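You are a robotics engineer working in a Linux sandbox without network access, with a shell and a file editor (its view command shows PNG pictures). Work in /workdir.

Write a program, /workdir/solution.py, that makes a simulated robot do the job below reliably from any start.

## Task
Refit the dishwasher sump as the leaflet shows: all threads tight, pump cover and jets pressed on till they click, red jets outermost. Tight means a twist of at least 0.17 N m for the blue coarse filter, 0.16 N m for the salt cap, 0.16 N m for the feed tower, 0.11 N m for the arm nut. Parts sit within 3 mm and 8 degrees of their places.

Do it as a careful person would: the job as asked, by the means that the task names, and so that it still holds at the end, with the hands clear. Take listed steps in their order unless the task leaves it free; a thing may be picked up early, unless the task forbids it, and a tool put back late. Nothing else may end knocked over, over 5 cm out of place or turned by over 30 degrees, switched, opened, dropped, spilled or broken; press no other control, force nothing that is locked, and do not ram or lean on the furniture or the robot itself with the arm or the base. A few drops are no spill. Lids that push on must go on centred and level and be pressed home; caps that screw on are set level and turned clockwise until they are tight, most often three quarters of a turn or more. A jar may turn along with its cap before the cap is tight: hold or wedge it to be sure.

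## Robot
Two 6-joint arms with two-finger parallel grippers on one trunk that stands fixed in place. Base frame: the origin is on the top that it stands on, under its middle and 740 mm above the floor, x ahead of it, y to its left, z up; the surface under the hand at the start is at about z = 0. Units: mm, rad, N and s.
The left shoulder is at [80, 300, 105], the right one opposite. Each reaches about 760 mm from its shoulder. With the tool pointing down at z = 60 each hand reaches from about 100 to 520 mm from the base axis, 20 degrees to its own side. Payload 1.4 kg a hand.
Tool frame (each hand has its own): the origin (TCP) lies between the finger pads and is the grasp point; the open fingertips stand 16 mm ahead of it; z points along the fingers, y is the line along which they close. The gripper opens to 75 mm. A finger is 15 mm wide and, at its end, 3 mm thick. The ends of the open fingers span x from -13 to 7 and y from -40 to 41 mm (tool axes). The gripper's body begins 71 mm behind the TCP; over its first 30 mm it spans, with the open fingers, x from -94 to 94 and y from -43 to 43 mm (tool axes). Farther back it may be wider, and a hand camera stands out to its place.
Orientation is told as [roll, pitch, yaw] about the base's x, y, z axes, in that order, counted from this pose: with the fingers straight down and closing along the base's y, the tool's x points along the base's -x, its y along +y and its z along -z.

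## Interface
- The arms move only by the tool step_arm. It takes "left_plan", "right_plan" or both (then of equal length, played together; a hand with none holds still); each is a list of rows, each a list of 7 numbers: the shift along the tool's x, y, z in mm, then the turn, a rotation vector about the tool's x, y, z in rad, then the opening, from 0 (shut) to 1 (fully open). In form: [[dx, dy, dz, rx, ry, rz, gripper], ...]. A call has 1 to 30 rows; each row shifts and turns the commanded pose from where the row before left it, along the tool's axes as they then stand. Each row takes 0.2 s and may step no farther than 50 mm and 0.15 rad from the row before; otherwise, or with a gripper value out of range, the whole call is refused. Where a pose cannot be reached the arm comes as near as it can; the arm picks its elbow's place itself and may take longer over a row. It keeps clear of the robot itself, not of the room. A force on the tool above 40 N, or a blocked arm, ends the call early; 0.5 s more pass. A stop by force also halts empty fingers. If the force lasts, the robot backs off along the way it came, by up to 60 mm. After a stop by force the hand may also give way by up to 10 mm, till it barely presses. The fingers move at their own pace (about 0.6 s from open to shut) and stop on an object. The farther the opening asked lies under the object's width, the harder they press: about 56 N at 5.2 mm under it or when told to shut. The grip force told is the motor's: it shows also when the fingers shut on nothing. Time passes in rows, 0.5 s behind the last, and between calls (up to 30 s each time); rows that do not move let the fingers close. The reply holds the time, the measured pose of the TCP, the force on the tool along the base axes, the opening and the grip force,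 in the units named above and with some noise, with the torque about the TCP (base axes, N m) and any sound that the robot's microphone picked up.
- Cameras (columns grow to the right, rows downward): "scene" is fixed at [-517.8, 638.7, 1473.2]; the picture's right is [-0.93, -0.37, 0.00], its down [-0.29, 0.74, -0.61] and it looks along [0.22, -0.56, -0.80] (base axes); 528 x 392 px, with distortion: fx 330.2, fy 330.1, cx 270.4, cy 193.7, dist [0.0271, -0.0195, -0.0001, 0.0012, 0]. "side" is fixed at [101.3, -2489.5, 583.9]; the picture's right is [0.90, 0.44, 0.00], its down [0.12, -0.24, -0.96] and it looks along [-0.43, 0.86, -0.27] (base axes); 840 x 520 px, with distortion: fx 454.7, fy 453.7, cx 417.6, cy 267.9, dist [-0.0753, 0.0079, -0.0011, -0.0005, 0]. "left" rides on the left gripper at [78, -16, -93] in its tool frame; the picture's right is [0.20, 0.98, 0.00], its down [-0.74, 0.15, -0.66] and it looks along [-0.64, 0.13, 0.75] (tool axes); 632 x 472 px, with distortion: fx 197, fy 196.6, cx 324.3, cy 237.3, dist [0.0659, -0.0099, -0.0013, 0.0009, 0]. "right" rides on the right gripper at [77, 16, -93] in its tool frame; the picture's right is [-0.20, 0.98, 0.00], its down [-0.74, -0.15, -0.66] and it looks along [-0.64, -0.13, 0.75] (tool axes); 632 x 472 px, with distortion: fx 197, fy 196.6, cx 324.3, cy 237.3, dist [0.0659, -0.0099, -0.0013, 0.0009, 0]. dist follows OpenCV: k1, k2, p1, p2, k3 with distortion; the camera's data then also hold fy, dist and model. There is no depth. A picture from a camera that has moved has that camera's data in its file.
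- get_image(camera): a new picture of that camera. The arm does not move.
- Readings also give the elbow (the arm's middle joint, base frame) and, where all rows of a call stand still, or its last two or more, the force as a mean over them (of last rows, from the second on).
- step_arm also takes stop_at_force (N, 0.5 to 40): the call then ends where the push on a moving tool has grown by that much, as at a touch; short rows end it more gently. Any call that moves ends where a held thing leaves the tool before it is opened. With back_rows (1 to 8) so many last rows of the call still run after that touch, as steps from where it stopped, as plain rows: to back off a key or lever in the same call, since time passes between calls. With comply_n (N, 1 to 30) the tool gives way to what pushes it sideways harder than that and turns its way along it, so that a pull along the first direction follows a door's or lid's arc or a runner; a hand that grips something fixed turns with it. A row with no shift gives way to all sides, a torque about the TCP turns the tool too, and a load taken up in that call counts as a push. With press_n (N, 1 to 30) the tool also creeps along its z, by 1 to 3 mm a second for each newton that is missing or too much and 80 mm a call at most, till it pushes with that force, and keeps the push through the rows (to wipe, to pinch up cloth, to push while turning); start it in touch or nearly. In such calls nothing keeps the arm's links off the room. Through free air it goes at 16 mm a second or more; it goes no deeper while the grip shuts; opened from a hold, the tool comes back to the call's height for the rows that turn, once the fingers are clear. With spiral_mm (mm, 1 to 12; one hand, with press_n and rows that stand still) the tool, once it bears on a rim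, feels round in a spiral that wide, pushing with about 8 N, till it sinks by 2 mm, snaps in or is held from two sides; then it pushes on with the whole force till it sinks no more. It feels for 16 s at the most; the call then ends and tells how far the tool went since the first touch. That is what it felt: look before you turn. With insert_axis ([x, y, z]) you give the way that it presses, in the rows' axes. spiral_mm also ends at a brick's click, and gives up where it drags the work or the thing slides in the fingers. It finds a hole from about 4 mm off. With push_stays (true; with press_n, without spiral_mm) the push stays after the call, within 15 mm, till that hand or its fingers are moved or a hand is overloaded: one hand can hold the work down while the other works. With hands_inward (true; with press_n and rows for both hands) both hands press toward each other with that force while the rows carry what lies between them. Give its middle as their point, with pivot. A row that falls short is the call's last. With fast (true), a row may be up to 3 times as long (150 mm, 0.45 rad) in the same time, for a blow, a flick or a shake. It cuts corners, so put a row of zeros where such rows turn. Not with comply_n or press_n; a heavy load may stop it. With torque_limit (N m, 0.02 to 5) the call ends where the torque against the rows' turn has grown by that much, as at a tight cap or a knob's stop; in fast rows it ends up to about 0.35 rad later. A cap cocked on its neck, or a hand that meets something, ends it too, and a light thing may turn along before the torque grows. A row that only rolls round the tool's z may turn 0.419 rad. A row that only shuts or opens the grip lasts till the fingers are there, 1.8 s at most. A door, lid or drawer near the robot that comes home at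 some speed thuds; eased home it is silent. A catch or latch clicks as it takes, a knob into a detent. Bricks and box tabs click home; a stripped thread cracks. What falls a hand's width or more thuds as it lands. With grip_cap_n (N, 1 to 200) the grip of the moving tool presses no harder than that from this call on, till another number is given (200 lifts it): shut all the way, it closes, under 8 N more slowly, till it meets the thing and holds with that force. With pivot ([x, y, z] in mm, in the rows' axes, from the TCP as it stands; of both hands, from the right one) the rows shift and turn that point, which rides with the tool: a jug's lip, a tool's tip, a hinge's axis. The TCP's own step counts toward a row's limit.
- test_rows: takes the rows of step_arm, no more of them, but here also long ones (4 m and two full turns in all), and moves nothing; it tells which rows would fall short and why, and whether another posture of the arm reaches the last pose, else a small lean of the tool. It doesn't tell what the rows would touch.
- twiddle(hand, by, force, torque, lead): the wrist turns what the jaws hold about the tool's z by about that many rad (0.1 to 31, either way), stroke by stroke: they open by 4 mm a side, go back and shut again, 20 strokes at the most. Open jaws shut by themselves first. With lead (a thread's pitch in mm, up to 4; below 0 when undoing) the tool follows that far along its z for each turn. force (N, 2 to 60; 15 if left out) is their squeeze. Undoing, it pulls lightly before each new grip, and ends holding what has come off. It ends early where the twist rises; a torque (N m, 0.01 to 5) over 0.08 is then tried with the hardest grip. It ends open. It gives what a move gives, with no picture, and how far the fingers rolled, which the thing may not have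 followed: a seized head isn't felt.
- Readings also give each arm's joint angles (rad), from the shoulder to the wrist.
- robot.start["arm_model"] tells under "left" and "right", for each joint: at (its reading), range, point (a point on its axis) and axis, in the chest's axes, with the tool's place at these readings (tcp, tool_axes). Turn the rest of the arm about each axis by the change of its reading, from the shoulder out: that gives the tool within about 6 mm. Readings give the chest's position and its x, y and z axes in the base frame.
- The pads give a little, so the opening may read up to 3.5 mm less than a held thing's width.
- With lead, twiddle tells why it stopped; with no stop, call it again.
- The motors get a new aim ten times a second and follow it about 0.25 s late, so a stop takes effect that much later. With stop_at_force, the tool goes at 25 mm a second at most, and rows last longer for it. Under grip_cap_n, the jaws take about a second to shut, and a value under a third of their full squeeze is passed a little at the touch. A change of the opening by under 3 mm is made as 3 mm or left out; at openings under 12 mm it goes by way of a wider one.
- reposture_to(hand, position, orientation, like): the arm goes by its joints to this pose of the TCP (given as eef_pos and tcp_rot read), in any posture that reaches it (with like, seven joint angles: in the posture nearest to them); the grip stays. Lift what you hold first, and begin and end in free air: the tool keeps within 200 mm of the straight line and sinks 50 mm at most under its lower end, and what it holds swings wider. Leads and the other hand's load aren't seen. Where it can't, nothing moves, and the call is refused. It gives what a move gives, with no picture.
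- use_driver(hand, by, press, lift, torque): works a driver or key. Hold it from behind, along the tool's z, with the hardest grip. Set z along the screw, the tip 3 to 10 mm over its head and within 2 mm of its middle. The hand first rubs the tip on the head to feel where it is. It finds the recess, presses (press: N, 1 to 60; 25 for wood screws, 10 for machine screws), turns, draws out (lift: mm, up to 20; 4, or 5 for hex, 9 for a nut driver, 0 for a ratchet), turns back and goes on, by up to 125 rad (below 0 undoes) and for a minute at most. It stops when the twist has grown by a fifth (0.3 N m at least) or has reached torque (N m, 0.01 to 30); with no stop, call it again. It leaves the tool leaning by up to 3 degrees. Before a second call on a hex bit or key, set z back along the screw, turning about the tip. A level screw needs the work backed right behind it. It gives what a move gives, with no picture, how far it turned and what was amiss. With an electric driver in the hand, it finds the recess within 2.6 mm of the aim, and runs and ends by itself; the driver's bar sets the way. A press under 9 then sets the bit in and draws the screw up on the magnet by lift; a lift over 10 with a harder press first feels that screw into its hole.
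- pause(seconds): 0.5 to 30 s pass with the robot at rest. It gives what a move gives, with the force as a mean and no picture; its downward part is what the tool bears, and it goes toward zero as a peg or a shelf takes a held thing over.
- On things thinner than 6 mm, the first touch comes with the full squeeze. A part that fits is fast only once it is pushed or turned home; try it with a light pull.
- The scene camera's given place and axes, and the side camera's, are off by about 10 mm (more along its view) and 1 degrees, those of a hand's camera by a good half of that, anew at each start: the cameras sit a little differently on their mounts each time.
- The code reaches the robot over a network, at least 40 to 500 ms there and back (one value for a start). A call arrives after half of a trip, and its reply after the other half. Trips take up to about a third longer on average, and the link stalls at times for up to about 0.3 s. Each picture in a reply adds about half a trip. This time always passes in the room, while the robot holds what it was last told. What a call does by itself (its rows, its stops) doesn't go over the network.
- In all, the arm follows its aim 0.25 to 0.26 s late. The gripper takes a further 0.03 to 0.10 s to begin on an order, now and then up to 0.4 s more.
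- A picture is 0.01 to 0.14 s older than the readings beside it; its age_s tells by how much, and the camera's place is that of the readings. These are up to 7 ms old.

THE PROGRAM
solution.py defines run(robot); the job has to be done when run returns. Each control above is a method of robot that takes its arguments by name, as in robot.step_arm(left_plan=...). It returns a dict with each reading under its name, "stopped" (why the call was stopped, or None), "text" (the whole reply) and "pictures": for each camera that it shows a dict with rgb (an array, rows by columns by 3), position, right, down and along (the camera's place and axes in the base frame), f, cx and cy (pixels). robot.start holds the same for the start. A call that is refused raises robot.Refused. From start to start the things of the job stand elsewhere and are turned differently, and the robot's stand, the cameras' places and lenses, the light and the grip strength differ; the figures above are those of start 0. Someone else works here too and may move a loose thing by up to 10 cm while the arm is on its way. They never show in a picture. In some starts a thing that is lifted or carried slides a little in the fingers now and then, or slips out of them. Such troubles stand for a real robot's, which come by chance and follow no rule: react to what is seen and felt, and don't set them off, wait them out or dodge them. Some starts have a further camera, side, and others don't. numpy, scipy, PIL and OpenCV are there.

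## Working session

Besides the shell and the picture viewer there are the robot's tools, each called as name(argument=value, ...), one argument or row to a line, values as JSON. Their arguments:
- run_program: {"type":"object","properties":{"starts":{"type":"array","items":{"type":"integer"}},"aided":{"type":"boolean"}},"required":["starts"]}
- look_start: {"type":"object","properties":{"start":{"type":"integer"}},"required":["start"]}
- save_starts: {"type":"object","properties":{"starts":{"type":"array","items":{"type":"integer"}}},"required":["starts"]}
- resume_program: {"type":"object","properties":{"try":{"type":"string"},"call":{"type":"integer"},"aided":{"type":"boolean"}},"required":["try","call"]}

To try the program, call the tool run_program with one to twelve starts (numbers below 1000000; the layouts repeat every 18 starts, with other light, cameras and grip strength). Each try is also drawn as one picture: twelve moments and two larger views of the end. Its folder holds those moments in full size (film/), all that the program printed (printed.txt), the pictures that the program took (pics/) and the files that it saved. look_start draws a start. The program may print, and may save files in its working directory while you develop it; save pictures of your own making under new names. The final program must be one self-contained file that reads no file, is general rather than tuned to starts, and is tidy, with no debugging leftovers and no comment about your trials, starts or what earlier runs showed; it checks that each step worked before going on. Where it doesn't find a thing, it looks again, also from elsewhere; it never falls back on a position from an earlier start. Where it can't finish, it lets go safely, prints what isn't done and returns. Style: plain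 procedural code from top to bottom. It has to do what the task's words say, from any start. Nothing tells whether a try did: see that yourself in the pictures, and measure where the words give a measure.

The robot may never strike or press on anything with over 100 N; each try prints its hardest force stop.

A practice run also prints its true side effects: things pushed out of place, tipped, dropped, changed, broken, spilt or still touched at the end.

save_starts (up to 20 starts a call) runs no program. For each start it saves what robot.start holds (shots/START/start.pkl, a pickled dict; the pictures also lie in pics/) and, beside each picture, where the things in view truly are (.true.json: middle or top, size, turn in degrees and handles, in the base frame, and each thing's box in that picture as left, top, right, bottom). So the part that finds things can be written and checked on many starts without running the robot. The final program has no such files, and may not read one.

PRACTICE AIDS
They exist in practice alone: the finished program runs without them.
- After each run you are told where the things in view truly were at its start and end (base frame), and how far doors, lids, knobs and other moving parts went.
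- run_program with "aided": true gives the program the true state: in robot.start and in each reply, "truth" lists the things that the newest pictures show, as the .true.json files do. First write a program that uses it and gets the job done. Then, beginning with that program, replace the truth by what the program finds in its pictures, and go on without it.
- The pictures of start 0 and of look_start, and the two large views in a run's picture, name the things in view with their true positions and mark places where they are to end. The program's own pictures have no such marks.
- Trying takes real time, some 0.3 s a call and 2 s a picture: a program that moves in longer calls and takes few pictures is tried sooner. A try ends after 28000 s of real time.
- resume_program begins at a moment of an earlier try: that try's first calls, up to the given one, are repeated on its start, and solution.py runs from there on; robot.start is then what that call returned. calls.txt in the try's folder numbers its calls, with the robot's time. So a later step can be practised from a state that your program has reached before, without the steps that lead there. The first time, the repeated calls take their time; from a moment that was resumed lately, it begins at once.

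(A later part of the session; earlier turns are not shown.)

```bash
cd /workdir; cat src/g_finding.py
```

```text
from f_motion import *

# ---------------------------------------------------------------- finding loose parts

# Name, shape, colour, brightness against the bench, and the tilts in degrees at which the part rests.
PARTS = [("flat sieve", "sieve", "grey", (-.8, .1), (0, 180)),
         ("salt strainer", "strainer", "grey", (-.35, .9), (0, 90, 180)),
         ("impeller", "impeller", "grey", (-.3, .9), (0, 113)),
         ("fine filter", "fine filter", "grey", (-.7, .15), (0, 90)),
         ("pump cover", "pump cover", "grey", (-.1, .9), (0, 90, 180)),
         ("salt cap", "salt cap", "grey", (-1.5, -.3), (0, 90, 180)),
         ("coarse filter", "coarse filter", "blue", (-2, 2), (0, 82, 180)),
         ("feed tower", "tower", "grey", (-.6, .4), (0, 91)),
         ("bearing ring", "ring", "yellow", (-2, 2), (0,)),
         ("spray arm", "spray arm", "grey", (-.5, .5), (0, 180)),
         ("arm nut", "nut", "grey", (-1.5, -.25), (0, 90, 180))]
PARTS += [(colour + " jet", "jet", colour, (-2, 2), (0, 90, 134, 180)) for colour in ("green", "red") for _ in range(2)]
SURE = 0.5


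def skin_points(shape, count):
    """Points spread evenly over the surface of a shape's first solid, with their normals."""
    profile = shape[0].profile
    steps = np.diff(profile, axis=0)
    ends = np.r_[0, np.cumsum(norm(steps) * (profile[1:, 0] + profile[:-1, 0]))]
    at = (np.arange(count) + 0.5) / count * ends[-1]
    r, z = [np.interp(at, ends, c)[:, None] for c in profile.T]
    out, step = turns(2, 2.39996 * np.arange(count))[:, :, 0], unit(steps)[np.searchsorted(ends, at) - 1]
    return r * out + z * UP, step[:, 1:] * out - step[:, :1] * UP


def new_part(name, kind, colour, shade, tilts):
    shape = SHAPES[kind]
    outline = outline_points(shape, 24)
    wings = [np.linspace(a, b, 8) * 0.95 for s in shape if s.kind == "hull" for a, b in s.edges if norm(b - a) > 50]
    skin = np.vstack([skin_points(shape, 12 if wings else 48)[0], *wings])
    middle = UP * outline[:, 2].max() / 2
    return Record(name=name, kind=kind, shape=shape, colour=colour, shade=shade, tilts=np.radians(tilts), outline=outline,
                  skin=skin, middle=middle, size=norm(outline - middle).max(), T=None, score=0., places=[],
                  seated=False, fast=False, failed=[], nipple=0., turned=0., firm=0, idle=[0.06])


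def colour_features(view):
    """Yellowness, greenness and brightness of each pixel."""
    red, green, blue = np.moveaxis(np.log(cv2.GaussianBlur(view.rgb.astype(np.float32), (0, 0), 0.7) + 12), -1, 0)
    return np.stack([(red + green) / 2 - blue, green - red, (red + green + blue) / 3], -1)


def sample(picture, uv):
    return picture[uv[..., 1].round().astype(int).clip(0, picture.shape[0] - 1),
                   uv[..., 0].round().astype(int).clip(0, picture.shape[1] - 1)].astype(float)


def shown(view, P, others=()):
    seen = in_picture(view, project(view, P))
    seen[seen] = unhidden(P[seen], view.T[:3, 3], [*view.blockers, *others])
    return seen


def learn_grey(job, arm, views):
    """Takes the sump's steel plate as what grey looks like to this hand's camera."""
    plate = apply(job.sump, [(x, y, PLATE_TOP) for x in range(-80, 81, 10) for y in range(-120, 121, 10)])
    seen = [sample(colour_features(v), project(v, plate[shown(v, plate)])) for v in views if v.arm is arm]
    if sum(map(len, seen)) > 50:
        arm.grey = np.median(np.vstack(seen), 0)[:2]


def colour_map(view, colour):
    """How much each pixel, from 0 to 1, has a colour."""
    if view.colours is None:
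        features = colour_features(view)
        yellow, green = np.moveaxis(features[..., :2] - view.arm.grey, -1, 0)
        evidence = {"grey": np.minimum.reduce([(0.2 - yellow) / 0.16, (yellow + 0.4) / 0.2, (0.3 - abs(green + 0.03)) / 0.2]),
                    "blue": (-0.42 - yellow) / 0.25, "red": (-0.52 - green) / 0.3,
                    "green": np.minimum(green - 0.22, yellow + 0.25) / 0.2,
                    "yellow": np.minimum((yellow - 0.66) / 0.2, (green + 0.42) / 0.2)}
        hidden = np.pad(np.zeros(np.subtract(yellow.shape, 2), np.uint8), 1, constant_values=1)
        for solid in view.blockers[0][0]:
            corners = project(view, apply(view.tool, solid.points))
            cv2.fillConvexPoly(hidden, cv2.convexHull(corners[corners[:, 0] > -999].astype(np.int32)), 1)
        view.colours = {k: np.where(hidden, 0.3, (e + 0.5).clip(0, 1)).astype(np.float16) for k, e in evidence.items()}
        view.colours["brightness"] = features[..., 2].astype(np.float16)
    return view.colours[colour]


def ground(job, P):
    """Height of what lies under points: the bench, the board, its peg or the sump's plate."""
    x, y, _ = np.moveaxis(apply(inverse(job.board), P), -1, 0)
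    return np.select([(abs(apply(inverse(job.sump), P)[..., :2]) < (91, 139)).all(-1), np.hypot(x - PEG.at[0], y - PEG.at[1]) < 15,
                      (abs(x + 42) < 148) & (abs(y) < 420)], [PLATE_TOP, 21., BOARD_TOP], 0.)


def rested(job, part, T):
    """The poses raised or lowered until the part touches the ground."""
    P = apply(T, part.outline)
    return shifted(T, (ground(job, P) - P[..., 2]).max(-1)[..., None] * UP)


def resting_turns(part):
    """Ways that a part may be turned: resting on level ground, or leaning on the board's edge."""
    if part.kind == "spray arm":
        return np.vstack([turns(2, np.arange(30) * np.pi / 30) @ turns(0, tilt) for tilt in part.tilts])
    count = 24 if part.kind == "tower" else 12
    return np.vstack([turns(2, np.arange(n) * 2 * np.pi / n) @ turns(1, tilt)
                      for tilt, n in [(t, count if np.sin(t) > 0.1 else 1) for t in part.tilts] + [(0.38, 4)]])


def silhouette(view, part, T):
    """Points on a part, and points that show just outside its outline, in its frame."""
    eye = apply(inverse(T), view.T[:3, 3])
    sight = unit(part.middle - eye)
    across = unit(np.cross(sight, (0.48, 0.6, 0.64)))
    ring = turns(2, np.arange(16) * np.pi / 8)[:, :2, 0] @ (across, np.cross(sight, across))
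    offsets = part.outline - eye
    corners = part.outline[((offsets / (offsets @ sight)[:, None].clip(20)) @ ring.T).argmax(0)]
    outside = corners + max(3.5, 2.5 * norm(eye) / view.f[0]) * ring
    return part.skin, np.vstack([outside + (np.roll(outside, 1, 0) - outside) * t for t in (0, .33, .67)])


def colour_contrast(view, part, T, poses):
    """For poses near T, how much more of the part's colour lies inside its outline than round it."""
    inside, outside = [sample(colour_map(view, part.colour), project(view, apply(poses, P))) for P in silhouette(view, part, T)]
    return inside.mean(-1) - outside.mean(-1)


def climb(job, view, part, T, steps, rng):
    """Slides and turns a resting pose to where the colour contrast is highest."""
    for step in steps:
        moves = rng.standard_normal((100, 3)) * step
        moves[0] = 0
        R, middle = turns(2, moves[:, 2] / max(part.size, 40) / 1.5), apply(T, part.middle)
        poses = frame(R @ T[:3, :3], middle + moves * (1, 1, 0) + R @ (T[:3, 3] - middle))
        contrast = colour_contrast(view, part, T, poses)
        T = along_sight(job, view, part, poses[contrast.argmax()])
    return contrast.max(), T


def well_known(job, without):
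    return [(p.shape, p.T) for p in job.parts if p is not without and p.T is not None and p.score > SURE]


def mounted(job, without):
    """The sump and what sits on it."""
    return [(SUMP, job.sump)] + [(p.shape, p.T) for p in job.parts if p.seated and p is not without]


def colour_spots(job, views, part, near, within):
    """Places on the bench where the views agree on a patch of the part's colour, the plainest first."""
    middle, half = (job.board[:2, 3] - (60, -60), (270, 580)) if near is None else (near[:2], within)
    X, Y = np.meshgrid(*[np.arange(a - 24, b + 24, 4.) for a, b in zip(middle - half, middle + half)], indexing="ij")
    P = np.stack([X.ravel(), Y.ravel(), 0 * X.ravel()], 1)
    P[:, 2], size = ground(job, P) + min(part.middle[2], 21), min(part.size, 30)
    weights = np.array([shown(v, P, well_known(job, part)) / norm(P - v.T[:3, 3]) ** 3 for v in views])
    top = (weights * [sample(colour_map(v, part.colour), project(v, P)) for v in views]).sum(0) / (weights.sum(0) + 1e-12)
    patch = cv2.GaussianBlur(top.reshape(X.shape), (0, 0), size / 8) - cv2.GaussianBlur(top.reshape(X.shape), (0, 0), size / 3)
    peaks = ((patch >= cv2.dilate(patch, np.ones((7, 7)))) & (patch > 0.04)).ravel()
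    x, y, _ = apply(inverse(job.board), P).T
    peaks &= (np.abs(P[:, :2] - middle) < half).all(1) & ((x < 150) | (abs(y) > 230))
    return P[peaks][np.argsort(-patch.ravel()[peaks])]


def along_sight(job, view, part, T):
    """The pose moved along the line of sight until the part rests on the ground."""
    sight = apply(T, part.middle) - view.T[:3, 3]
    return shifted(T, sight * (rested(job, part, T) - T)[2, 3] / min(sight[2], -0.4 * norm(sight)))


def belief(T, point, spread, axes=np.eye(3)):
    """Information matrix for a pose whose deviations are given at a point of it, along and about some axes."""
    lever = np.kron(np.eye(2), axes.T)
    lever[:3, 3:] = axes.T @ np.cross(np.eye(3), T[:3, :3] @ point).T
    return lever.T @ np.diag(np.asarray(spread, float) ** -2) @ lever


def shading_match(view, part, T):
    """Correlation of the picture's brightness with the light that the sky would cast on the part."""
    P, normals = skin_points(part.shape, 500)
    P, normals = apply(T, P + 0.1 * normals), normals @ T[:3, :3].T
    seen = shown(view, P, [(part.shape, T)])
    P, normals = P[seen], normals[seen]
    sky = np.vstack([UP, unit(turns(2, np.arange(6) * np.pi / 3) @ (1, 0, 0.8))])
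    light = np.log(1 + sum(unhidden(P, T[:3, 3] + 1000 * d, [(part.shape, T)]) * (normals @ d).clip(0) for d in sky))
    brightness = sample(colour_map(view, "brightness"), project(view, P))
    if len(P) < 20:
        return 0.
    return np.cov(light, brightness)[0, 1] / np.hypot(light.std() * brightness.std(), 0.02)


def rating(view, part, T, others=()):
    """How well a fitted part matches a view in edges, colour and shading; about 0.6 where it is right."""
    P, tangent = visible_edges(view, part.shape, T, others)
    if len(P) < 12:
        return 0.
    offset, weight = nearest_edges(edge_profiles(view, *edge_geometry(view, T, P, tangent)[:2], 1.5), 1.5)
    edges = np.mean(np.sqrt(weight) * np.exp(-0.5 * (offset / 0.75) ** 2))
    richness = len(P) * norm(view.T[:3, 3] - T[:3, 3]) / (2 * min(part.size, 60) * view.f[0])
    inside, outside = [np.median(sample(colour_map(view, "brightness"), project(view, apply(T, points))))
                       for points in silhouette(view, part, T)]
    odd = max(part.shade[0] - inside + outside, inside - outside - part.shade[1], 0)
    shading = 0.6 if part.colour == "blue" else shading_match(view, part, T)
    return (edges * min(richness, 2.5) ** 0.2 * min(0.45 + 0.65 * colour_contrast(view, part, T, T), 1)
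            * max(1 - odd, 0.5) * (0.75 + 0.33 * shading))


def height_doubt(view, point):
    """By how much, in mm, the height at which a view shows a point may be off."""
    h = error_jacobian(view.arm, point, view.q)[2]
    return float(np.sqrt(h @ view.arm.cov @ h))


def learn_height(job, view, part, T):
    """Corrects an arm's errors by how far a resting part seems to float, and returns the part's pose after that."""
    arm, J = view.arm, error_jacobian(view.arm, T[:3, 3], view.q)
    gain = arm.cov @ J[2] / (J[2] @ arm.cov @ J[2] + 2.5 ** 2)
    change = gain * (rested(job, part, T) - T)[2, 3]
    arm.errors, arm.cov = arm.errors + change, arm.cov - np.outer(gain, J[2] @ arm.cov)
    return nudged(T, J @ change)


def fit_resting(job, views, part, T, others, seed):
    """Fits a part that lies on the ground; on level ground it takes a tilt at which the part can rest."""
    reaches = (10, 5, 3) if part.size > 50 else (6, 3)
    doubt = height_doubt(views[0], T[:3, 3])
    T = fit(views, part.shape, T, belief(T, part.middle, [6 + doubt] * 3 + [.2] * 3), others, 4 * (seed % 2), reaches, seed=seed).T
    tilt = angle_between(T[:3, 2], UP)
    rest = part.tilts[np.abs(part.tilts - tilt).argmin()]
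    level = np.ptp(ground(job, apply(T, part.outline) + 9 * np.array([EX, -EX, EY, -EY])[:, None])) == 0
    snug = abs(rest - tilt) < (0.35 if level else 0.12) or np.hypot(*(T[:2, 3] - apply(job.board, PEG.at)[:2])) < 10
    if snug:
        T = swung(T, apply(T, part.middle), unit(np.cross(UP, T[:3, 2])) * (rest - tilt))
    spread = [4 + doubt, 4 + doubt, doubt + (1 if level else 5)] + [.015 if snug else .1] * 2 + [.1]
    found = fit(views, part.shape, along_sight(job, views[0], part, T), belief(T, part.middle, spread), others, reaches=(3,), start=T)
    singly = [fit([v], part.shape, found.T, [.6] * 3 + [.004] * 3, others, reaches=()).T if views[1:] else found.T for v in views]
    found.score = np.mean([rating(v, part, T, others) for v, T in zip(views, singly)]) * (1 if snug else 0.8 if level else 0.95)
    return found


def seek(job, views, part, near=None, within=0, fits=3):
    """Poses at which the views show a part, the likeliest first. Views of one place are fitted together."""
    others = mounted(job, part) + [([BOARD], job.board)]
    Rs, rng, found = resting_turns(part), np.random.default_rng(0), []
    step = min(4 + part.size / 3, 22)
    spots = [spot for spot in colour_spots(job, views, part, near, within) if not taken(job, part, spot[None], 4)]
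    for spot in spots[:16]:
        around = spot + min(part.size, 70) * np.array([EX, -EX, EY, -EY, UP / 2, 0 * UP])
        worth = [shown(v, around, others[:1]).mean() ** 3 / norm(v.T[:3, 3] - spot) for v in views]
        showing = [views[i] for i in np.argsort(worth)[::-1][:1 if near is None else 2] if worth[i] > 0.4 * max(worth)]
        if not showing:
            continue
        guesses = [climb(job, showing[0], part, T, [step], rng) for T in rested(job, part, frame(Rs, spot - Rs @ part.middle))]
        guesses = guesses[:1] + sorted(guesses[1:], key=lambda g: -g[0])[:2 * fits]
        guesses = [climb(job, showing[0], part, T, [step, step / 2, step / 4], rng) for _, T in guesses]
        guesses = guesses[:1] + sorted(guesses[1:], key=lambda g: -g[0])[:fits]
        found += [(fit_resting(job, showing, part, T, others, 1), showing) for contrast, T in guesses if contrast > 0.3]
    found.sort(key=lambda f: -f[0].score)
    again = [fit_resting(job, showing, part, f.T, others, seed) for f, showing in found[:3] for seed in (2, 3)]
    found = sorted([f for f, _ in found] + again, key=lambda f: -f.score)
    return [f for f in found if not taken(job, part, apply(f.T, part.skin), 0)]


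def taken(job, part, points, margin):
    """Whether the towel, an arm's foot, or another part that was seen well, is where the points are."""
    known = well_known(job, part) + [([TOWEL], job.board), (POSTS, np.eye(4))]
    return np.mean(clearance(points[:, None], 0, known, floor=False) < margin) > 0.3


def find_parts(job, views, parts):
    """Finds the parts, those that are easiest to tell first, and notes where else each might be."""
    for part in parts:
        part.T, part.score = None, 0.
    found = {}
    for part in sorted(parts, key=lambda p: (-p.size * (p.kind != "fine filter") - 12 * (p.kind == "jet"))):
        earlier = [f for f in found.get(part.name, []) if not taken(job, part, apply(f.T, part.skin), 3)]
        found[part.name] = earlier or seek(job, views, part, fits=6 if part.size > 50 else 3)
        part.places = [apply(f.T, part.middle) for f in found[part.name]]
        if part.places:
            part.T, part.score = found[part.name][0].T, found[part.name][0].score
```

```bash
cd /workdir; cat src/h_planning.py
```

```text
from g_finding import *

# ---------------------------------------------------------------- choosing grasps and ways

# Points of the pads, in the tool frame, that a part's axis may pass through.
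DEEP, TIP, CORNER = (-1.4, 0, 5), (1, 0, 11), (3.2, 0, 12.3)
TIP_CORNERS = np.array([(7.5, 0, 15.5), (-5, 0, 15.5)])
# Where a part is taken: half width, height of the lowest fingertip, place along the part, pad, greatest lean, cost.
GRIPS = {
    "sieve": [(29.8, 4.5, 0, TIP, 50, 0)],
    "strainer": [(18.2, 15.2, 0, TIP, 60, 0), (18.2, 6, 0, TIP, 180, .2)],
    "impeller": [(7, 15, 0, TIP, 115, 0)],
    "fine filter": [(23.1, 22, 0, DEEP, 180, 0), (23.1, 29, 0, TIP, 70, .2)],
    "pump cover": [(25.7, 10, 0, DEEP, 180, 0), (25.7, 19, 0, TIP, 60, .3)],
    "salt cap": [(26.5, 9, 0, DEEP, 180, 0), (26.5, 17, 0, TIP, 60, .3)],
    "coarse filter": [(25.2, 41, 0, TIP, 180, 0)],
    "tower": [(17.1, 50, 0, DEEP, 135, 0), (8.1, 70, 0, TIP, 135, 2)],
    "ring": [(16.2, 1.3, 0, CORNER, 50, 0)],
    "spray arm": [(23.1, 3, 0, TIP, 50, 0)] + [(16.3, 3, x, TIP, 50, .8) for x in (-45, 45)]
                 + [(13.7, 3, x, TIP, 50, 2) for x in (-96, 96)],
    "nut": [(15.3, 5, 0, TIP, 180, 0)],
    "jet": [(7.9, 3, 0, TIP, 180, 0), (7.9, 4.5, 0, CORNER, 180, .3)],
}
SPINS = frame(turns(2, np.arange(24) * np.pi / 12))
BARRED = 1e3
# A part's place on the sump, the height of its foot there, that of the rim that it has to find,
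# the height at which it comes to bear, and the twist that tightens it.
SEATS = {
    "sieve": (FILTER_SEAT, PLATE_TOP, 49.6, PLATE_TOP, 0), "strainer": (SALT_SEAT, PLATE_TOP, 47.8, PLATE_TOP, 0),
    "impeller": (PUMP_SEAT, PLATE_TOP, 52.5, PLATE_TOP, 0), "fine filter": (FILTER_SEAT, PLATE_TOP, 50.5, PLATE_TOP, 0),
    "pump cover": (PUMP_SEAT, PLATE_TOP, 61.8, 40, 0), "salt cap": (SALT_SEAT, 35, 59.7, 44, 0.16),
    "coarse filter": (FILTER_SEAT, 37, 76.8, 44, 0.17), "tower": (TOWER_SEAT, 35, 47.5, 44, 0.16),
    "ring": (TOWER_SEAT, 97.2, 138.8, 97.2, 0), "spray arm": (TOWER_SEAT, 106, 138.8, 106, 0),
    "nut": (TOWER_SEAT, 124.4, 138.8, 133, 0.11),
}


def part_of(job, kind):
    return next(part for part in job.parts if part.kind == kind)


def seat_of(job, part):
    """Where a part belongs, going by what it sits on."""
    if part.kind == "jet":
        T = apply(part_of(job, "spray arm").T, (part.nipple, 0, 15.7))
        return Record(T=frame(p=T), rim=T[2] + 8.8, bearing=T[2] + 4, twist=0)
    at, foot, rim, bearing, twist = SEATS[part.kind]
    centre = apply(part_of(job, "tower").T, 100 * UP) if foot > 90 else apply(job.sump, (*at, 0))
    return Record(T=frame(p=(*centre[:2], foot)), rim=rim, bearing=bearing, twist=twist)


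def grasps_of(part, arm):
    """The ways to hold a part: the tool's frames in the part's, the widths and the costs."""
    grasps = []
    for half, tip, along, pad, most, cost in GRIPS[part.kind]:
        for lean in np.radians([a for a in np.arange(-175, 181, 5) if abs(a) <= most and (abs(a) < 60 or a % 10 == 0)]):
            height = tip + max(3.5, ((TIP_CORNERS - pad) @ (np.sin(lean), 0, np.cos(lean))).max())
            grasps.append((tool_frame((along, 0, height), 0, lean), pad, 2 * half, cost))
    if part.kind in ("jet", "fine filter", "coarse filter"):
        grasps += [(frame(turns(0, side * np.pi / 2), part.middle), (x, 0, 11), 2 * part.middle[2], 2)
                   for side in (1, -1) for x in (-2, 1, 4)]
    G, pads, widths, costs = map(np.array, zip(*grasps))
    G = shifted(G, -(G[:, :3, :3] @ pads[..., None])[..., 0])
    balls, radii = hand_balls(arm, 40)
    clear = clearance(apply(G, balls[radii > 5]), radii[radii > 5], [(part.shape, np.eye(4))], floor=False) > 5
    return G[clear], widths[clear], costs[clear]


def backed_off(T, distance):
    """Tool poses drawn back, half upward and half along the fingers."""
    return shifted(T, distance * unit(UP - T[..., :3, 2]))


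def rest_pose(arm):
    return polar_pose(arm, *SURVEY[-1])


def surroundings(job, arm, without=None):
    """Everything that a hand has to keep clear of; the other hand is at rest."""
    other = rest_pose(next(a for a in job.arms.values() if a is not arm))
    return fixtures(job) + bodies(job, without) + [([box((-110, -60, -230), (110, 60, 20))], other)]


def strain(arm, T):
    """The cost of tool poses for the arm's limits."""
    room = ease(arm, T)
    return np.where(room > 0.03, 2 * np.clip(1 - room / 0.35, 0, 1) ** 2 + 60 * (0.08 - room).clip(0), BARRED)


def pose_costs(job, arm, part, T, width, raised):
    """The cost of tool poses at a part, and of the raised ones from which they are reached."""
    costs = np.where((T[..., 2, 2] < 0.2) & (abs(T[..., 2, 1]) < 0.6), 0., BARRED)
    balls, radii = hand_balls(arm, width)
    free = costs < BARRED
    costs[free] = np.where((T[free][:, 2, :3] @ balls.T + T[free][:, 2, 3:] - radii).min(1) > 0.5, 0, BARRED)
    for poses in (T, raised):
        free = costs < BARRED
        costs[free] = np.maximum(costs[free], strain(arm, poses[free]))
    free = costs < BARRED
    if free.any():
        room = clearance(apply(T[free], balls), radii, surroundings(job, arm, part))
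        wrist = np.abs(joints_to(arm, T[free])[:, 4:])
        costs[free] += np.where(room > 0.5, 1.5 * np.clip(1 - room / 3.5, 0, 1) ** 2, BARRED) + 0.1 * (wrist ** 2).sum(1)
    return costs


def level_spun(part, T):
    """A part's poses with all the turns about its axis that look alike."""
    if part.kind == "spray arm":
        return T[..., None, :, :] @ SPINS[::12]
    axis = T[..., :3, 2]
    side = unit(np.cross(UP, axis) + 1e-3 * EY)
    side = unit(side - axis * (side * axis).sum(-1, keepdims=True))
    return frame(np.stack([np.cross(side, axis), side, axis], -1), T[..., :3, 3])[..., None, :, :] @ SPINS


def resting_costs(job, arm, part, places, G, widths):
    """Tool poses and costs for taking or leaving a part at places with grasps G, at the best turn for each."""
    poses, costs = np.zeros((len(places), len(G), 4, 4)), np.zeros((len(places), len(G)))
    for width, first in [(width, first) for width in set(widths) for first in range(0, len(places), 12)]:
        T = level_spun(part, places[first:first + 12])[:, None] @ G[None, widths == width, None]
        each = pose_costs(job, arm, part, T, min(width, 75), backed_off(T, 40))
        poses[first:first + 12, widths == width] = np.take_along_axis(T, each.argmin(-1)[..., None, None, None], 2)[:, :, 0]
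        costs[first:first + 12, widths == width] = each.min(-1)
    return poses, costs


def seat_costs(job, arm, part, G, width):
    """For each grasp: the part's pose on its seat at the best turn, the cost, and the range of turn round it."""
    seat = seat_of(job, part)
    poses = frame(job.sump[:3, :3], seat.T[:3, 3]) @ SPINS
    T = poses[None] @ G[:, None]
    costs = pose_costs(job, arm, part, T, min(width + 9, 75), shifted(T, max(seat.rim + 12 - seat.T[2, 3], 35) * UP))
    costs += 0.6 * (np.arccos(-G[:, None, 2, 2].clip(-1, 1)) / 0.9) ** 2
    if part.kind == "spray arm":
        costs += 1.5 * np.abs(SPINS[:, 0, 0]) ** 0.5
    span = np.zeros(costs.shape)
    if seat.twist:
        for k in range(1, 5):
            span += (span == k - 1) & (np.maximum(np.roll(costs, k, 1), np.roll(costs, -k, 1)) < np.minimum(costs + 1.5, BARRED))
        costs += np.array([BARRED, 4, 1.2, 0.3, 0])[span.astype(int)]
    best = costs.argmin(1)
    return poses[best], costs.min(1), span[np.arange(len(G)), best] * np.pi / 12


def free_places(job, part):
    """Resting poses on level ground, clear of other things, where a part can be put down to be taken anew."""
    spots = apply(job.board, [(x, y, 0) for x in range(-230, 80, 20) for y in range(-470, 481, 20)])
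    reach = 20 if part.kind == "spray arm" else min(part.size, 40) + 8
    ring = reach * np.vstack([0 * UP, SPINS[::3, :3, 0]])
    under = ground(job, spots[:, None] + ring)
    spots[:, 2] = under[:, 0]
    obstacles = fixtures(job) + bodies(job, part)
    spots = spots[(np.ptp(under, axis=1) == 0) & (under[:, 0] <= BOARD_TOP) & (spots[:, 0] > 165)]
    spots = spots[clearance(spots[:, None] + 2 * ring + 14 * UP, 0, obstacles, floor=False) > 2]
    chosen = [spots[norm(spots - apply(part.T, part.middle)).argmin()]]
    while len(chosen) < 14:
        chosen.append(spots[norm(spots[:, None] - chosen).min(1).argmax()])
    tilts = [t for t in part.tilts if t < 3 and t <= angle_between(part.T[:3, 2], UP) + 0.3]
    Rs = np.vstack([SPINS[:12 if part.kind == "spray arm" else 1, :3, :3] if t == 0 else SPINS[::3, :3, :3] @ turns(1, t)
                    for t in tilts])
    places = rested(job, part, frame(Rs, np.array(chosen)[:, None] - Rs @ part.middle).reshape(-1, 4, 4))
    outlines = apply(places, np.vstack([part.outline[::5], part.skin]))
    level = np.ptp(ground(job, outlines[:, None] + 8 * SPINS[::6, None, :3, 0]), axis=(1, 2)) == 0
    return places[level & (clearance(outlines + 12 * UP, 0, obstacles, floor=False) > 8)]


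def plan(job, part, gap):
    """The first move of the cheapest way to bring a part to its seat, putting it down in between where needed."""
    arms = list(job.arms.values())
    G, widths, own = grasps_of(part, arms[0])
    own = own + 2.5
    picks, costs = map(np.vstack, zip(*[resting_costs(job, arm, part, part.T[None], G, widths + 2 * gap) for arm in arms]))
    for k, T in part.failed:
        costs[k] += 2 * np.exp(-norm((picks[k] - T)[:, :3, :3].reshape(-1, 9)) ** 2 / 0.1)
    direct = np.array([seat_costs(job, arm, part, G, widths[0])[1] for arm in arms])
    onward, targets = direct, np.full(direct.shape, -1)
    if (costs + own + direct).min() > 6.5:
        places = free_places(job, part)
        stops = np.stack([resting_costs(job, arm, part, places, G, widths + 14)[1] for arm in arms], 1)
        stops += (0.5 * (places[:, 2, 2] < 0.9) + norm(places[:, :3, 3] - part.T[:3, 3]) / 1000)[:, None, None]
        for _ in range(4 * bool(len(places))):
            through = stops + (stops + own + onward).min((1, 2))[:, None, None]
            targets, onward = np.where(through.min(0) < direct, through.argmin(0), -1), np.minimum(through.min(0), direct)
    total = costs + own + onward
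    k, g = np.unravel_index(total.argmin(), total.shape)
    if total[k, g] < BARRED:
        return Record(arm=arms[k], hand=k, pick=picks[k, g], width=widths[g], opening=min(widths[g] + 2 * gap, 75),
                      place=places[targets[k, g]] if targets[k, g] >= 0 else None, cost=total[k, g], G=G[g])


def look_poses(job, arm, part, point):
    """Two tool poses from which the hand's camera sees a place well and from different sides, and their cost."""
    bearing = np.arctan2(*(point - arm.base)[1::-1])
    roll, pitch, x, z = [a.ravel() for a in np.meshgrid(np.radians([-100, -70, -35, 0, 35, 70, 100]), np.radians(range(-25, 66, 15)),
                                                        (5, 45, 90), (55, 85, 125, 180))]
    T = tool_frame(point, bearing + roll, pitch)
    T = shifted(T, -T[:, :3, 0] * x[:, None] - T[:, :3, 2] * z[:, None])
    sight = (T @ arm.mount)[:, :3, 3] - point
    costs = strain(arm, T) + abs(norm(sight) - 130 - part.size) / 70 + 3 * (unit(sight)[:, 2] - 0.88) ** 2 + 0.15 * roll ** 2
    balls, radii = hand_balls(arm, 75)
    free = np.flatnonzero(costs < BARRED)
    free = free[clearance(apply(T[free], balls), radii, surroundings(job, arm) + [([stud(60, -20, 25)], frame(p=point))]) > 15]
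    around, blockers = point + 12 * np.array([EX, -EX, EY, -EY, 0 * UP]), fixtures(job) + bodies(job, part)
    free = free[np.argsort(costs[free])[:60]]
    for i in free:
        costs[i] += 3 * np.mean(~unhidden(around, point + sight[i], blockers))
    if not len(free):
        return [], BARRED
    first = free[costs[free].argmin()]
    apart = norm(unit(sight[free]) - unit(sight[first]))
    second = free[(costs[free] + 8 * (0.35 - apart).clip(0) + 0.3 * abs(roll[free] - roll[first])).argmin()]
    return [T[first], T[second]], costs[first] + costs[second]


def way_to(job, arm, T):
    """Joint readings along a short way to a pose that keeps the hand, and what it holds, clear of everything."""
    goal, t = joints_to(arm, T), np.linspace(0, 1, 21)[1:, None]
    bumps = np.array([(0, -lift, fold, lift * level - fold * level, 0, 0)
                      for lift in (0, .07, .15, .25, .4, .6) for fold in (0, .2, .45) for level in (0, 1)])
    paths = []
    for wait in (0, 0.2):
        share = np.clip((t - wait) / (1 - 2 * wait), 0, 1)
        paths += list(arm.q + share * (goal - arm.q) + bumps[:, None] * np.minimum(1, 5 * np.minimum(t, 1 - t)))
    paths = np.array(paths)
    paths = paths.clip(np.minimum(JOINT_LOW + 0.04, goal), np.maximum(JOINT_HIGH - 0.04, goal))
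    poses = true_pose(arm, paths)
    balls, radii = hand_balls(arm, max(arm.opening, arm.width))
    if arm.load is not None:
        load = apply(arm.held, np.vstack([arm.load.outline[::4], arm.load.skin]))
        balls, radii = np.vstack([balls, load]), np.r_[radii, np.zeros(len(load))]
    room = clearance(apply(poses, balls), radii, surroundings(job, arm, arm.load))
    start = clearance(apply(true_pose(arm), balls)[None], radii, surroundings(job, arm, arm.load))[0]
    wanted = np.minimum(20, np.minimum(start + 60 * t[:, 0], room[:, -1:] + 60 * (1 - t[:, 0])))
    length = norm(np.diff(poses[..., :3, 3], axis=1, prepend=np.broadcast_to(true_pose(arm)[:3, 3], (len(paths), 1, 3)))).sum(1)
    costs = length / 100 + ((wanted - room).clip(0) ** 2).max(1) / 15 + (-self_clearance(arm, paths, poses)).clip(0).max(1) / 4
    return paths[costs.argmin()]
```

```bash
cd /workdir; cat src/i_handling.py
```

```text
from h_planning import *

# ---------------------------------------------------------------- looking closely


def travel(job, arm, T):
    """Takes a hand through free air to a pose, once the other is at rest."""
    for other in job.arms.values():
        if other is not arm and norm(other.q - joints_to(other, rest_pose(other))) > 0.3:
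            follow(job, other, way_to(job, other, rest_pose(other)))
    for _ in range(2):
        reply = follow(job, arm, way_to(job, arm, T))
        if norm(difference(true_pose(arm), T)[:3]) < 25 and not reply["stopped"]:
            return
    raise Setback("the hand did not get through")


def views_of(job, part, point):
    """Two close views of a place, by the hand that sees it best."""
    offers = [(arm, *look_poses(job, arm, part, point)) for arm in job.arms.values()]
    arm, poses, _ = min(offers, key=lambda o: o[2] + 0.5 * (norm(o[0].q - joints_to(o[0], rest_pose(o[0]))) < 0.3))
    arm.opening, views = 75, []
    for T in poses:
        travel(job, arm, T)
        views.append(look(job, arm))
    return views


def overview(job):
    views = []
    for arm in job.arms.values():
        arm.opening = 75
        for place in SURVEY:
            travel(job, arm, polar_pose(arm, *place))
            views.append(look(job, arm))
            views[-1].slopes = None
    return views


def inspect(job, part):
    """Finds a part's pose from close by. Where it isn't, the search widens, up to the whole bench."""
    for least in (0.42, 0.36, 0.3):
        places, tried = [] if part.T is None else [apply(part.T, part.middle)], []
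        places += part.places
        while places and len(tried) < 4:
            point = places.pop(0)
            if any(norm(point - p) < 25 for p in tried):
                continue
            tried.append(point)
            views = views_of(job, part, point)
            if views and norm((point - seat_of(job, part).T[:3, 3])[:2]) < 40 and see_on_seat(job, part, views):
                return
            found = seek(job, views, part, point, 50, 12) if views else []
            note(job, "  inspect", point, views and views[0].arm.name, [(f.score, apply(f.T, part.middle), np.degrees(angle_between(f.T[:3, 2], UP))) for f in found[:4]])
            for view in views: snap(job, view, part, found[0].T if found else frame(p=point), "inspect %.2f" % (found[0].score if found else 0))  # DEV
            if found and found[0].score > least:
                part.T, part.score = learn_height(job, views[0], part, found[0].T), max(found[0].score, SURE + 0.01)
                return
            around = seek(job, views, part, point, 170) if views else []
            places = [apply(f.T, part.middle) for f in around[:1] if f.score > 0.3] + places
        find_parts(job, overview(job), [part])
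    raise Unfinished("the " + part.name + " was not found")


def see_again(job, part, view, slack):
    """Corrects the pose of a part that has been seen, and makes sure that it is still there."""
    tilt = 0.015 if part.T[2, 2] > 0.998 else 0.05
    spread = [slack, slack, 1 + min(height_doubt(view, part.T[:3, 3]), slack), tilt, tilt, 0.06]
    found = max((fit([view], part.shape, part.T, belief(part.T, part.middle, spread), mounted(job, part), shift, (5, 3))
                 for shift in (0, int(3 * slack))), key=lambda f: f.score)
    contrast = colour_contrast(view, part, found.T, found.T)
    note(job, "  again", difference(found.T, part.T)[:3], found.score, found.count, contrast)
    snap(job, view, part, found.T, "again %.2f" % found.score)
    if found.count > 15 and (found.score < 0.33 or contrast < 0.1 and part.colour != "grey"):
        raise Setback("it is no longer where it was")
    part.T = found.T


def see_load(job, arm, view):
    """Finds how the part lies in the fingers: it can slide along the pads and pivot between them."""
    part, T = arm.load, view.tool @ arm.held
    pinch, found = apply(inverse(arm.held), 8 * UP), None
    for slack, angle in [(1, 0), (2, 0), (2, .2), (2, -.2), (2, .45), (2, -.45), (2, .7), (2, -.7)]:
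        T0 = swung(T, apply(T, pinch), angle * view.tool[:3, 1])
        prior = belief(T0, pinch, [2.5 * slack, 1.2, 2.5 * slack, .035, .06 * slack, .035], view.tool[:3, :3])
        other = fit([view], part.shape, T0, prior, mounted(job, part), 12 * (slack - 1), (6, 3))
        if found is None or other.score > found.score + 0.04:
            found = other
        if found.score > 0.6:
            break
    note(job, "  load", difference(inverse(view.tool) @ found.T, arm.held) * (1, 1, 1, 57.3, 57.3, 57.3), found.score, found.count, "y", (inverse(view.tool) @ found.T)[1, 3])
    snap(job, view, part, found.T, "load %.2f" % found.score)
    if found.score > 0.3:
        part.T, arm.held = found.T, inverse(view.tool) @ found.T


def see_support(job, part, view):
    """Corrects the pose of the tower or the spray arm, for a part that goes on it."""
    if seat_of(job, part).T[2, 3] < 90:
        return
    under = part_of(job, "spray arm" if part.kind == "jet" else "tower")
    others = mounted(job, under) + [(part.shape, part.T)] * (not part.seated)
    found = max((fit([view], under.shape, under.T, [.8, .8, .6, .008, .008, swing], others, reaches=reaches)
                 for swing, reaches in ((.02, (3,)), (.15, (16, 8, 4)))[:1 + (part.kind == "jet")]), key=lambda f: f.score)
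    note(job, "  support", difference(found.T, under.T) * (1, 1, 1, 57.3, 57.3, 57.3), found.score, found.count)
    if found.score > 0.4:
        move_seated(job, under, found.T)


def move_seated(job, part, T):
    """Notes a new pose of a part on the sump; the jets go along with the spray arm."""
    for jet in job.parts:
        if jet.kind == "jet" and jet.seated and part.kind == "spray arm":
            jet.T = T @ inverse(part.T) @ jet.T
    part.T = T


def skew(job, part):
    """The angle by which the spray arm is off the sump's long axis."""
    x, y, _ = job.sump[:3, :3].T @ part.T[:3, 0]
    return np.arctan2(y, x) % np.pi - np.pi / 2


def see_on_seat(job, part, views):
    """Tells whether a part is seen at its seat, and notes whether it sits there centred, level and low enough."""
    see_support(job, part, views[0])
    seat, others = seat_of(job, part), mounted(job, part)
    last = seat.T if part.T is None else part.T
    upright = turn(aligning(last[:3, 2], UP)) @ last[:3, :3]
    swing = .15 if part.kind == "spray arm" else .01
    snug = max((fit(views, part.shape, frame(upright, (*seat.T[:2, 3], z)), [.6, .6, 3, .015, .015, swing], others, reaches=(5, 3))
                for z in {seat.T[2, 3], seat.bearing, np.clip(last[2, 3], seat.T[2, 3], seat.rim)}), key=lambda f: f.score)
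    free = max((fit(views, part.shape, T, belief(T, part.middle, [5, 5, 5, .2, .2, swing]), others, reaches=(10, 5, 3), seed=seed)
                for T in (snug.T, last) for seed in range(2)), key=lambda f: f.score)
    found = snug if snug.score > free.score - 0.08 else free
    miss, tilt = found.T[:3, 3] - seat.T[:3, 3], angle_between(found.T[:3, 2], UP)
    note(job, "  on seat", "snug", snug.T[:3, 3] - seat.T[:3, 3], snug.score, "free", free.T[:3, 3] - seat.T[:3, 3], np.degrees(angle_between(free.T[:3, 2], UP)), free.score, snug.count)
    snap(job, views[0], part, found.T, "seat %.2f" % found.score)
    part.seated = found.score > 0.4 and norm(miss[:2]) < 2.5 and tilt < 0.1 and found.T[2, 3] < seat.bearing + 2.5
    if found.score > 0.4:
        move_seated(job, part, found.T)
        part.score = 1.
    return found.score > 0.4


# ---------------------------------------------------------------- taking and putting down


def grip(job, arm, part, T, width, opening, above):
    """Closes a hand on a part, aiming anew by a look from above and by one from right at it."""
    G, arm.opening = inverse(part.T) @ T, opening
    travel(job, arm, above)
    see_again(job, part, look(job, arm), 1.5 if part.seated else 6)
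    glide(job, arm, part.T @ G, 12)
    if not part.seated:
        see_again(job, part, look(job, arm), 2.5)
    settle(job, arm, part.T @ G, 8 * UP, 1.5, 3)
    miss = apply(inverse(true_pose(arm)), apply(part.T @ G, 8 * UP)) - 8 * UP
    if norm(miss) > 7:
        raise Setback("the hand did not get down to it")
    set_grip(job, arm, 0)
    note(job, "  grip", arm.name, "miss", miss, "width", arm.width, width, "F", arm.force)
    if not -5.8 < arm.width - width < 2.5:
        set_grip(job, arm, opening)
        raise Setback("the fingers did not close on it as they should")
    arm.load, arm.held = part, shifted(inverse(G), miss * (1, 0, 1))


def pick(job, part, move):
    arm, seat = move.arm, seat_of(job, part)
    part.failed.append((move.hand, move.pick))
    grip(job, arm, part, move.pick, move.width, move.opening, backed_off(move.pick, 40))
    part.failed.pop()
    job.origin, T = part.T, true_pose(arm)
    rise = max(14, seat.rim + 10 - part.T[2, 3]) if norm((part.T - seat.T)[:2, 3]) < 15 else 14
    follow(job, arm, line(arm, T, shifted(T, rise * UP)) + [joints_to(arm, backed_off(shifted(T, (rise - 14) * UP), 40))], 14)
    see_load(job, arm, look(job, arm))


def lower(job, arm, P, least):
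    """Lowers the load, turned as P and over its place, until it is held up or its foot is at the least height."""
    goal = arm.load.T[2, 3]
    while goal > least and arm.load.T[2, 3] < goal + 2.5:
        goal = max(min(arm.load.T[2, 3], goal) - 7, least)
        glide(job, arm, shifted(P, (goal - P[2, 3]) * UP) @ inverse(arm.held), 4, down=0)
        note(job, "    lower", goal - P[2, 3], (arm.load.T - P)[:3, 3], "F", arm.force)


def let_go(job, arm, away):
    """Eases the push, opens, and draws the hand back to a pose that the function gives."""
    follow(job, arm, [arm.q], down=1)
    arm.load = None
    set_grip(job, arm, arm.width + 12)
    glide(job, arm, away(true_pose(arm)), 16)


def put_down(job, arm, places):
    """Sets the load down on the best of some resting poses that the hand can reach."""
    part, G = arm.load, inverse(arm.held)
    poses, costs = resting_costs(job, arm, part, places, G[None], np.array([arm.width + 9]))
    costs = costs[:, 0] + 0.5 * (places[:, 2, 2] < 0.9) + 1.5 * (np.arange(len(places)) > 0)
    if costs.min() >= BARRED:
        raise Setback("it cannot be put down as it is held")
    P = poses[costs.argmin(), 0] @ arm.held
    note(job, "  put down", P[:3, 3], np.degrees(angle_between(P[:3, 2], UP)), costs.min())
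    travel(job, arm, backed_off(P @ G, 25))
    see_load(job, arm, look(job, arm))
    glide(job, arm, shifted(P, 4 * UP) @ inverse(arm.held), 12)
    lower(job, arm, P, P[2, 3] - 17)
    let_go(job, arm, lambda T: backed_off(T, 45))
    part.T, part.places = rested(job, part, part.T), []


# ---------------------------------------------------------------- fitting


def wiggle(job, arm, P, radius):
    """Rubs the load round a small circle, so that it drops over the rim that holds it up."""
    T = shifted(P, (arm.load.T[2, 3] - P[2, 3]) * UP) @ inverse(arm.held)
    circle = np.vstack([radius * SPINS[::3, :3, 0], radius * EX, 0 * EX])
    follow(job, arm, joints_to(arm, shifted(T, circle)), 0.75 * radius, down=5)
    note(job, "    wiggle", radius, (arm.load.T - P)[:3, 3], "F", arm.force)


def insert(job, arm):
    """Puts the load on its seat. Returns its pose there in the middle of a stroke, and the range of turn round that."""
    part = arm.load
    (P,), (cost,), (span,) = seat_costs(job, arm, part, inverse(arm.held)[None], arm.width)
    if cost >= BARRED:
        raise Setback("it cannot be fitted as it is held")
    R = P[:3, :3] @ turns(2, span)
    for attempt in range(3):
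        seat = seat_of(job, part)
        T = frame(R, (*seat.T[:2, 3], seat.rim + 9)) @ inverse(arm.held)
        (glide if attempt else travel)(job, arm, T)
        view = look(job, arm)
        see_load(job, arm, view)
        see_support(job, part, view)
        seat = seat_of(job, part)
        P = frame(R, seat.T[:3, 3])
        T = shifted(P, (seat.rim + 3.5 - P[2, 3]) * UP) @ inverse(arm.held)
        if ease(arm, T) < 0:
            raise Setback("it has slid too far in the fingers")
        glide(job, arm, T)
        settle(job, arm, T, arm.held[:3, 3], 0.8, 5)
        note(job, "  hover", (part.T - P)[:3, 3], np.degrees(angle_between(part.T[:3, 2], UP)), "rim", seat.rim - P[2, 3], "bearing", seat.bearing - P[2, 3])
        for radius in (1, 2.5, 4.5, 2.5, 0):
            lower(job, arm, P, seat.bearing - 4)
            if part.T[2, 3] < min(seat.bearing + 2.5, seat.rim - 4) or not radius:
                break
            wiggle(job, arm, P, radius)
        allow_drift(job, 0.7)
        if part.T[2, 3] < min(seat.bearing + 3, (seat.rim + seat.bearing) / 2):
            return frame(R @ turns(2, -span), (*seat.T[:2, 3], seat.bearing)), span
    raise Setback("it does not go onto its seat")


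def arc(arm, P, first, last):
    """Joint readings that turn the load about its axis, from one angle to another counted from P."""
    return joints_to(arm, P @ frame(turns(2, np.linspace(first, last, int(abs(last - first) / 0.1) + 2)[1:])) @ inverse(arm.held))


def stroke(job, arm, P, span):
    """Turns the load clockwise through one stroke, in small steps once it resists; tells whether it is tight."""
    part, at = arm.load, span
    while at > 0.05 - span:
        goal = at - 0.07 if part.firm else -span
        reply = follow(job, arm, arc(arm, P, at, goal), down=4, **{} if part.firm else {"torque_limit": 0.15})
        now = turn_vector(part.T[:3, :3] @ P[:3, :3].T)[2]
        part.turned, at = part.turned + at - (now if reply["stopped"] else goal), now if reply["stopped"] else goal
        twist = arm.torque[2] + np.cross(true_pose(arm)[:3, 3] - P[:3, 3], arm.force)[2] / 1000
        note(job, "    stroke", np.degrees(part.turned), np.degrees([at, now]), "tz", twist, "F", arm.force, (part.T - P)[:3, 3], bool(reply["stopped"]))
        extra = twist - np.median(part.idle)
        part.firm = part.firm + 1 if reply["stopped"] or extra > 0.12 else 0
        if extra > 2.3 * seat_of(job, part).twist or part.firm > 9:
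            return True
        if not part.firm:
            part.idle.append(twist)
    return False


def tighten(job, arm, P, span):
    part, seat = arm.load, seat_of(job, arm.load)
    while part.turned < 36:
        P[2, 3] = max(seat.bearing - 3 * part.turned / (2 * np.pi), seat.T[2, 3])
        if stroke(job, arm, P, span):
            return
        width = arm.width
        follow(job, arm, [arm.q], down=1)
        set_grip(job, arm, width + 12)
        follow(job, arm, arc(arm, P, -span, span), 46)
        set_grip(job, arm, 0)
    raise Setback("the thread does not come up tight")


def press_home(job, arm):
    """Pushes the load down harder and harder; tells whether it has clicked."""
    part, clicks, q = arm.load, job.clicks, arm.q
    for force in (9, 14, 19, 24, 30):
        follow(job, arm, [q], down=force)
        note(job, "    press", force, (part.T - seat_of(job, part).T)[:3, 3], "F", arm.force, job.clicks - clicks)
        if job.clicks > clicks:
            return True
    return False


def leave_seated(job, arm):
    """Lets go of the load on its seat, and makes sure that it sits there."""
    part = arm.load
    let_go(job, arm, lambda T: shifted(T, 35 * UP))
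    allow_drift(job, 1.5 if seat_of(job, part).twist else 0.5)
    see_on_seat(job, part, [look(job, arm)])
    if not part.seated:
        part.fast = False
        raise Setback("it does not sit on its seat")


def bring(job, part):
    """Takes a part to its seat, or to a place from which it can be taken better."""
    inspect(job, part)
    if part.seated:
        return
    move = plan(job, part, 7) or plan(job, part, 3.5)
    if move is None:
        raise Setback("no hand can take it where it lies")
    note(job, "  plan", move.arm.name, move.cost, "lean", np.degrees(np.arctan2(move.G[0, 2], -move.G[2, 2])), move.width, "joints", joints_to(move.arm, move.pick).round(2).tolist(), move.place is not None)
    arm = move.arm
    pick(job, part, move)
    if move.place is not None:
        put_down(job, arm, np.vstack([move.place[None], free_places(job, part)]))
        return
    clicks = job.clicks
    P, span = insert(job, arm)
    part.turned, part.firm, part.idle = 0, 0, [0.06]
    if seat_of(job, part).twist:
        stroke(job, arm, P, span)
    elif part.kind in ("pump cover", "jet"):
        part.fast = job.clicks > clicks or true_pose(arm)[2, 2] < -0.65 and press_home(job, arm)
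    leave_seated(job, arm)


def take_seated(job, part):
    """Grips a part on its seat in the way that suits turning or pressing it best."""
    G, widths, own = grasps_of(part, job.arms["left"])
    offers = [(arm, *seat_costs(job, arm, part, G, widths[0])) for arm in job.arms.values()]
    costs = np.array([costs + own for _, _, costs, _ in offers])
    k, g = np.unravel_index(costs.argmin(), costs.shape)
    if costs.min() >= BARRED:
        raise Unfinished("no hand can work on the " + part.name)
    arm, P, span = offers[k][0], frame(offers[k][1][g, :3, :3], part.T[:3, 3]), offers[k][3][g]
    part.T = P @ frame(turns(2, span))
    grip(job, arm, part, part.T @ G[g], widths[g], min(widths[g] + 14, 75), shifted(part.T @ G[g], 35 * UP))
    return arm, P, span


def straighten(job, part):
    """Turns the spray arm along the sump, as the leaflet shows it and so that the sump bears the push on the jets."""
    G, widths, own = grasps_of(part, job.arms["left"])
    G, offers = G[widths == widths[0]], []
    for share in (1, 0.5):
        angles = -skew(job, part) * share * np.linspace(0, 1, 4)
        T = (part.T @ frame(turns(2, angles[:, None] + (0, np.pi))))[:, :, None] @ G
        for arm in job.arms.values():
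            costs = pose_costs(job, arm, part, T, widths[0] + 14, shifted(T, 35 * UP)).max(0) + (1 + G[:, 2, 2]) + 9 * (1 - share)
            offers.append((costs.min(), arm, T[0].reshape(-1, 4, 4)[costs.argmin()], angles[-1]))
    cost, arm, T, angle = min(offers, key=lambda o: o[0])
    if cost >= BARRED:
        raise Unfinished("no hand can turn the " + part.name)
    grip(job, arm, part, T, widths[0], widths[0] + 14, shifted(T, 35 * UP))
    before = part.T
    follow(job, arm, arc(arm, before, 0, angle), 20, down=0)
    after, part.T = part.T, before
    move_seated(job, part, after)
    leave_seated(job, arm)


def fasten(job, part):
    """Screws or presses home a part that sits on its seat."""
    seat = seat_of(job, part)
    if part.kind == "spray arm":
        part.fast = abs(skew(job, part)) < 0.07
        if not part.fast:
            straighten(job, part)
    elif seat.twist:
        arm, P, span = take_seated(job, part)
        tighten(job, arm, P, span)
        leave_seated(job, arm)
        part.fast = part.T[2, 3] < seat.T[2, 3] + 3
        part.firm = 1
    elif part.kind in ("pump cover", "jet"):
        arm = take_seated(job, part)[0]
        part.fast = press_home(job, arm)
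        leave_seated(job, arm)
        part.fast = part.fast or part.T[2, 3] < seat.T[2, 3] + 1
    else:
        part.fast = True


def recover(job):
    """Frees both hands after a setback; what they still hold is put down."""
    for arm in job.arms.values():
        part = arm.load
        if part and arm.width > 5 and not part.seated:
            try:
                seat = seat_of(job, part)
                rise = max(seat.rim + 10 - part.T[2, 3], 15) if norm((part.T - seat.T)[:2, 3]) < 15 else 15
                glide(job, arm, shifted(true_pose(arm), rise * UP), 10)
                see_load(job, arm, look(job, arm))
                put_down(job, arm, np.vstack([free_places(job, part), job.origin[None]]))
            except Setback:
                if arm.width > 5:
                    drop_gently(job, arm)
        if arm.load:
            arm.load.score, arm.load = arm.load.score * arm.load.seated, None
            set_grip(job, arm, max(arm.width + 12, 30))
        if true_pose(arm)[2, 3] < 170:
            glide(job, arm, backed_off(true_pose(arm), 35), 12)


def drop_gently(job, arm):
    """Lets go of the load just over the place that it came from, however it is held."""
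    part = arm.load
    T = true_pose(arm)
    P = rested(job, part, shifted(part.T, apply(job.origin, part.middle) - apply(part.T, part.middle)))
    follow(job, arm, way_to(job, arm, shifted(P, 25 * UP) @ inverse(arm.held)))
    lower(job, arm, P, P[2, 3] - 8)
    let_go(job, arm, lambda T: backed_off(T, 45))
```

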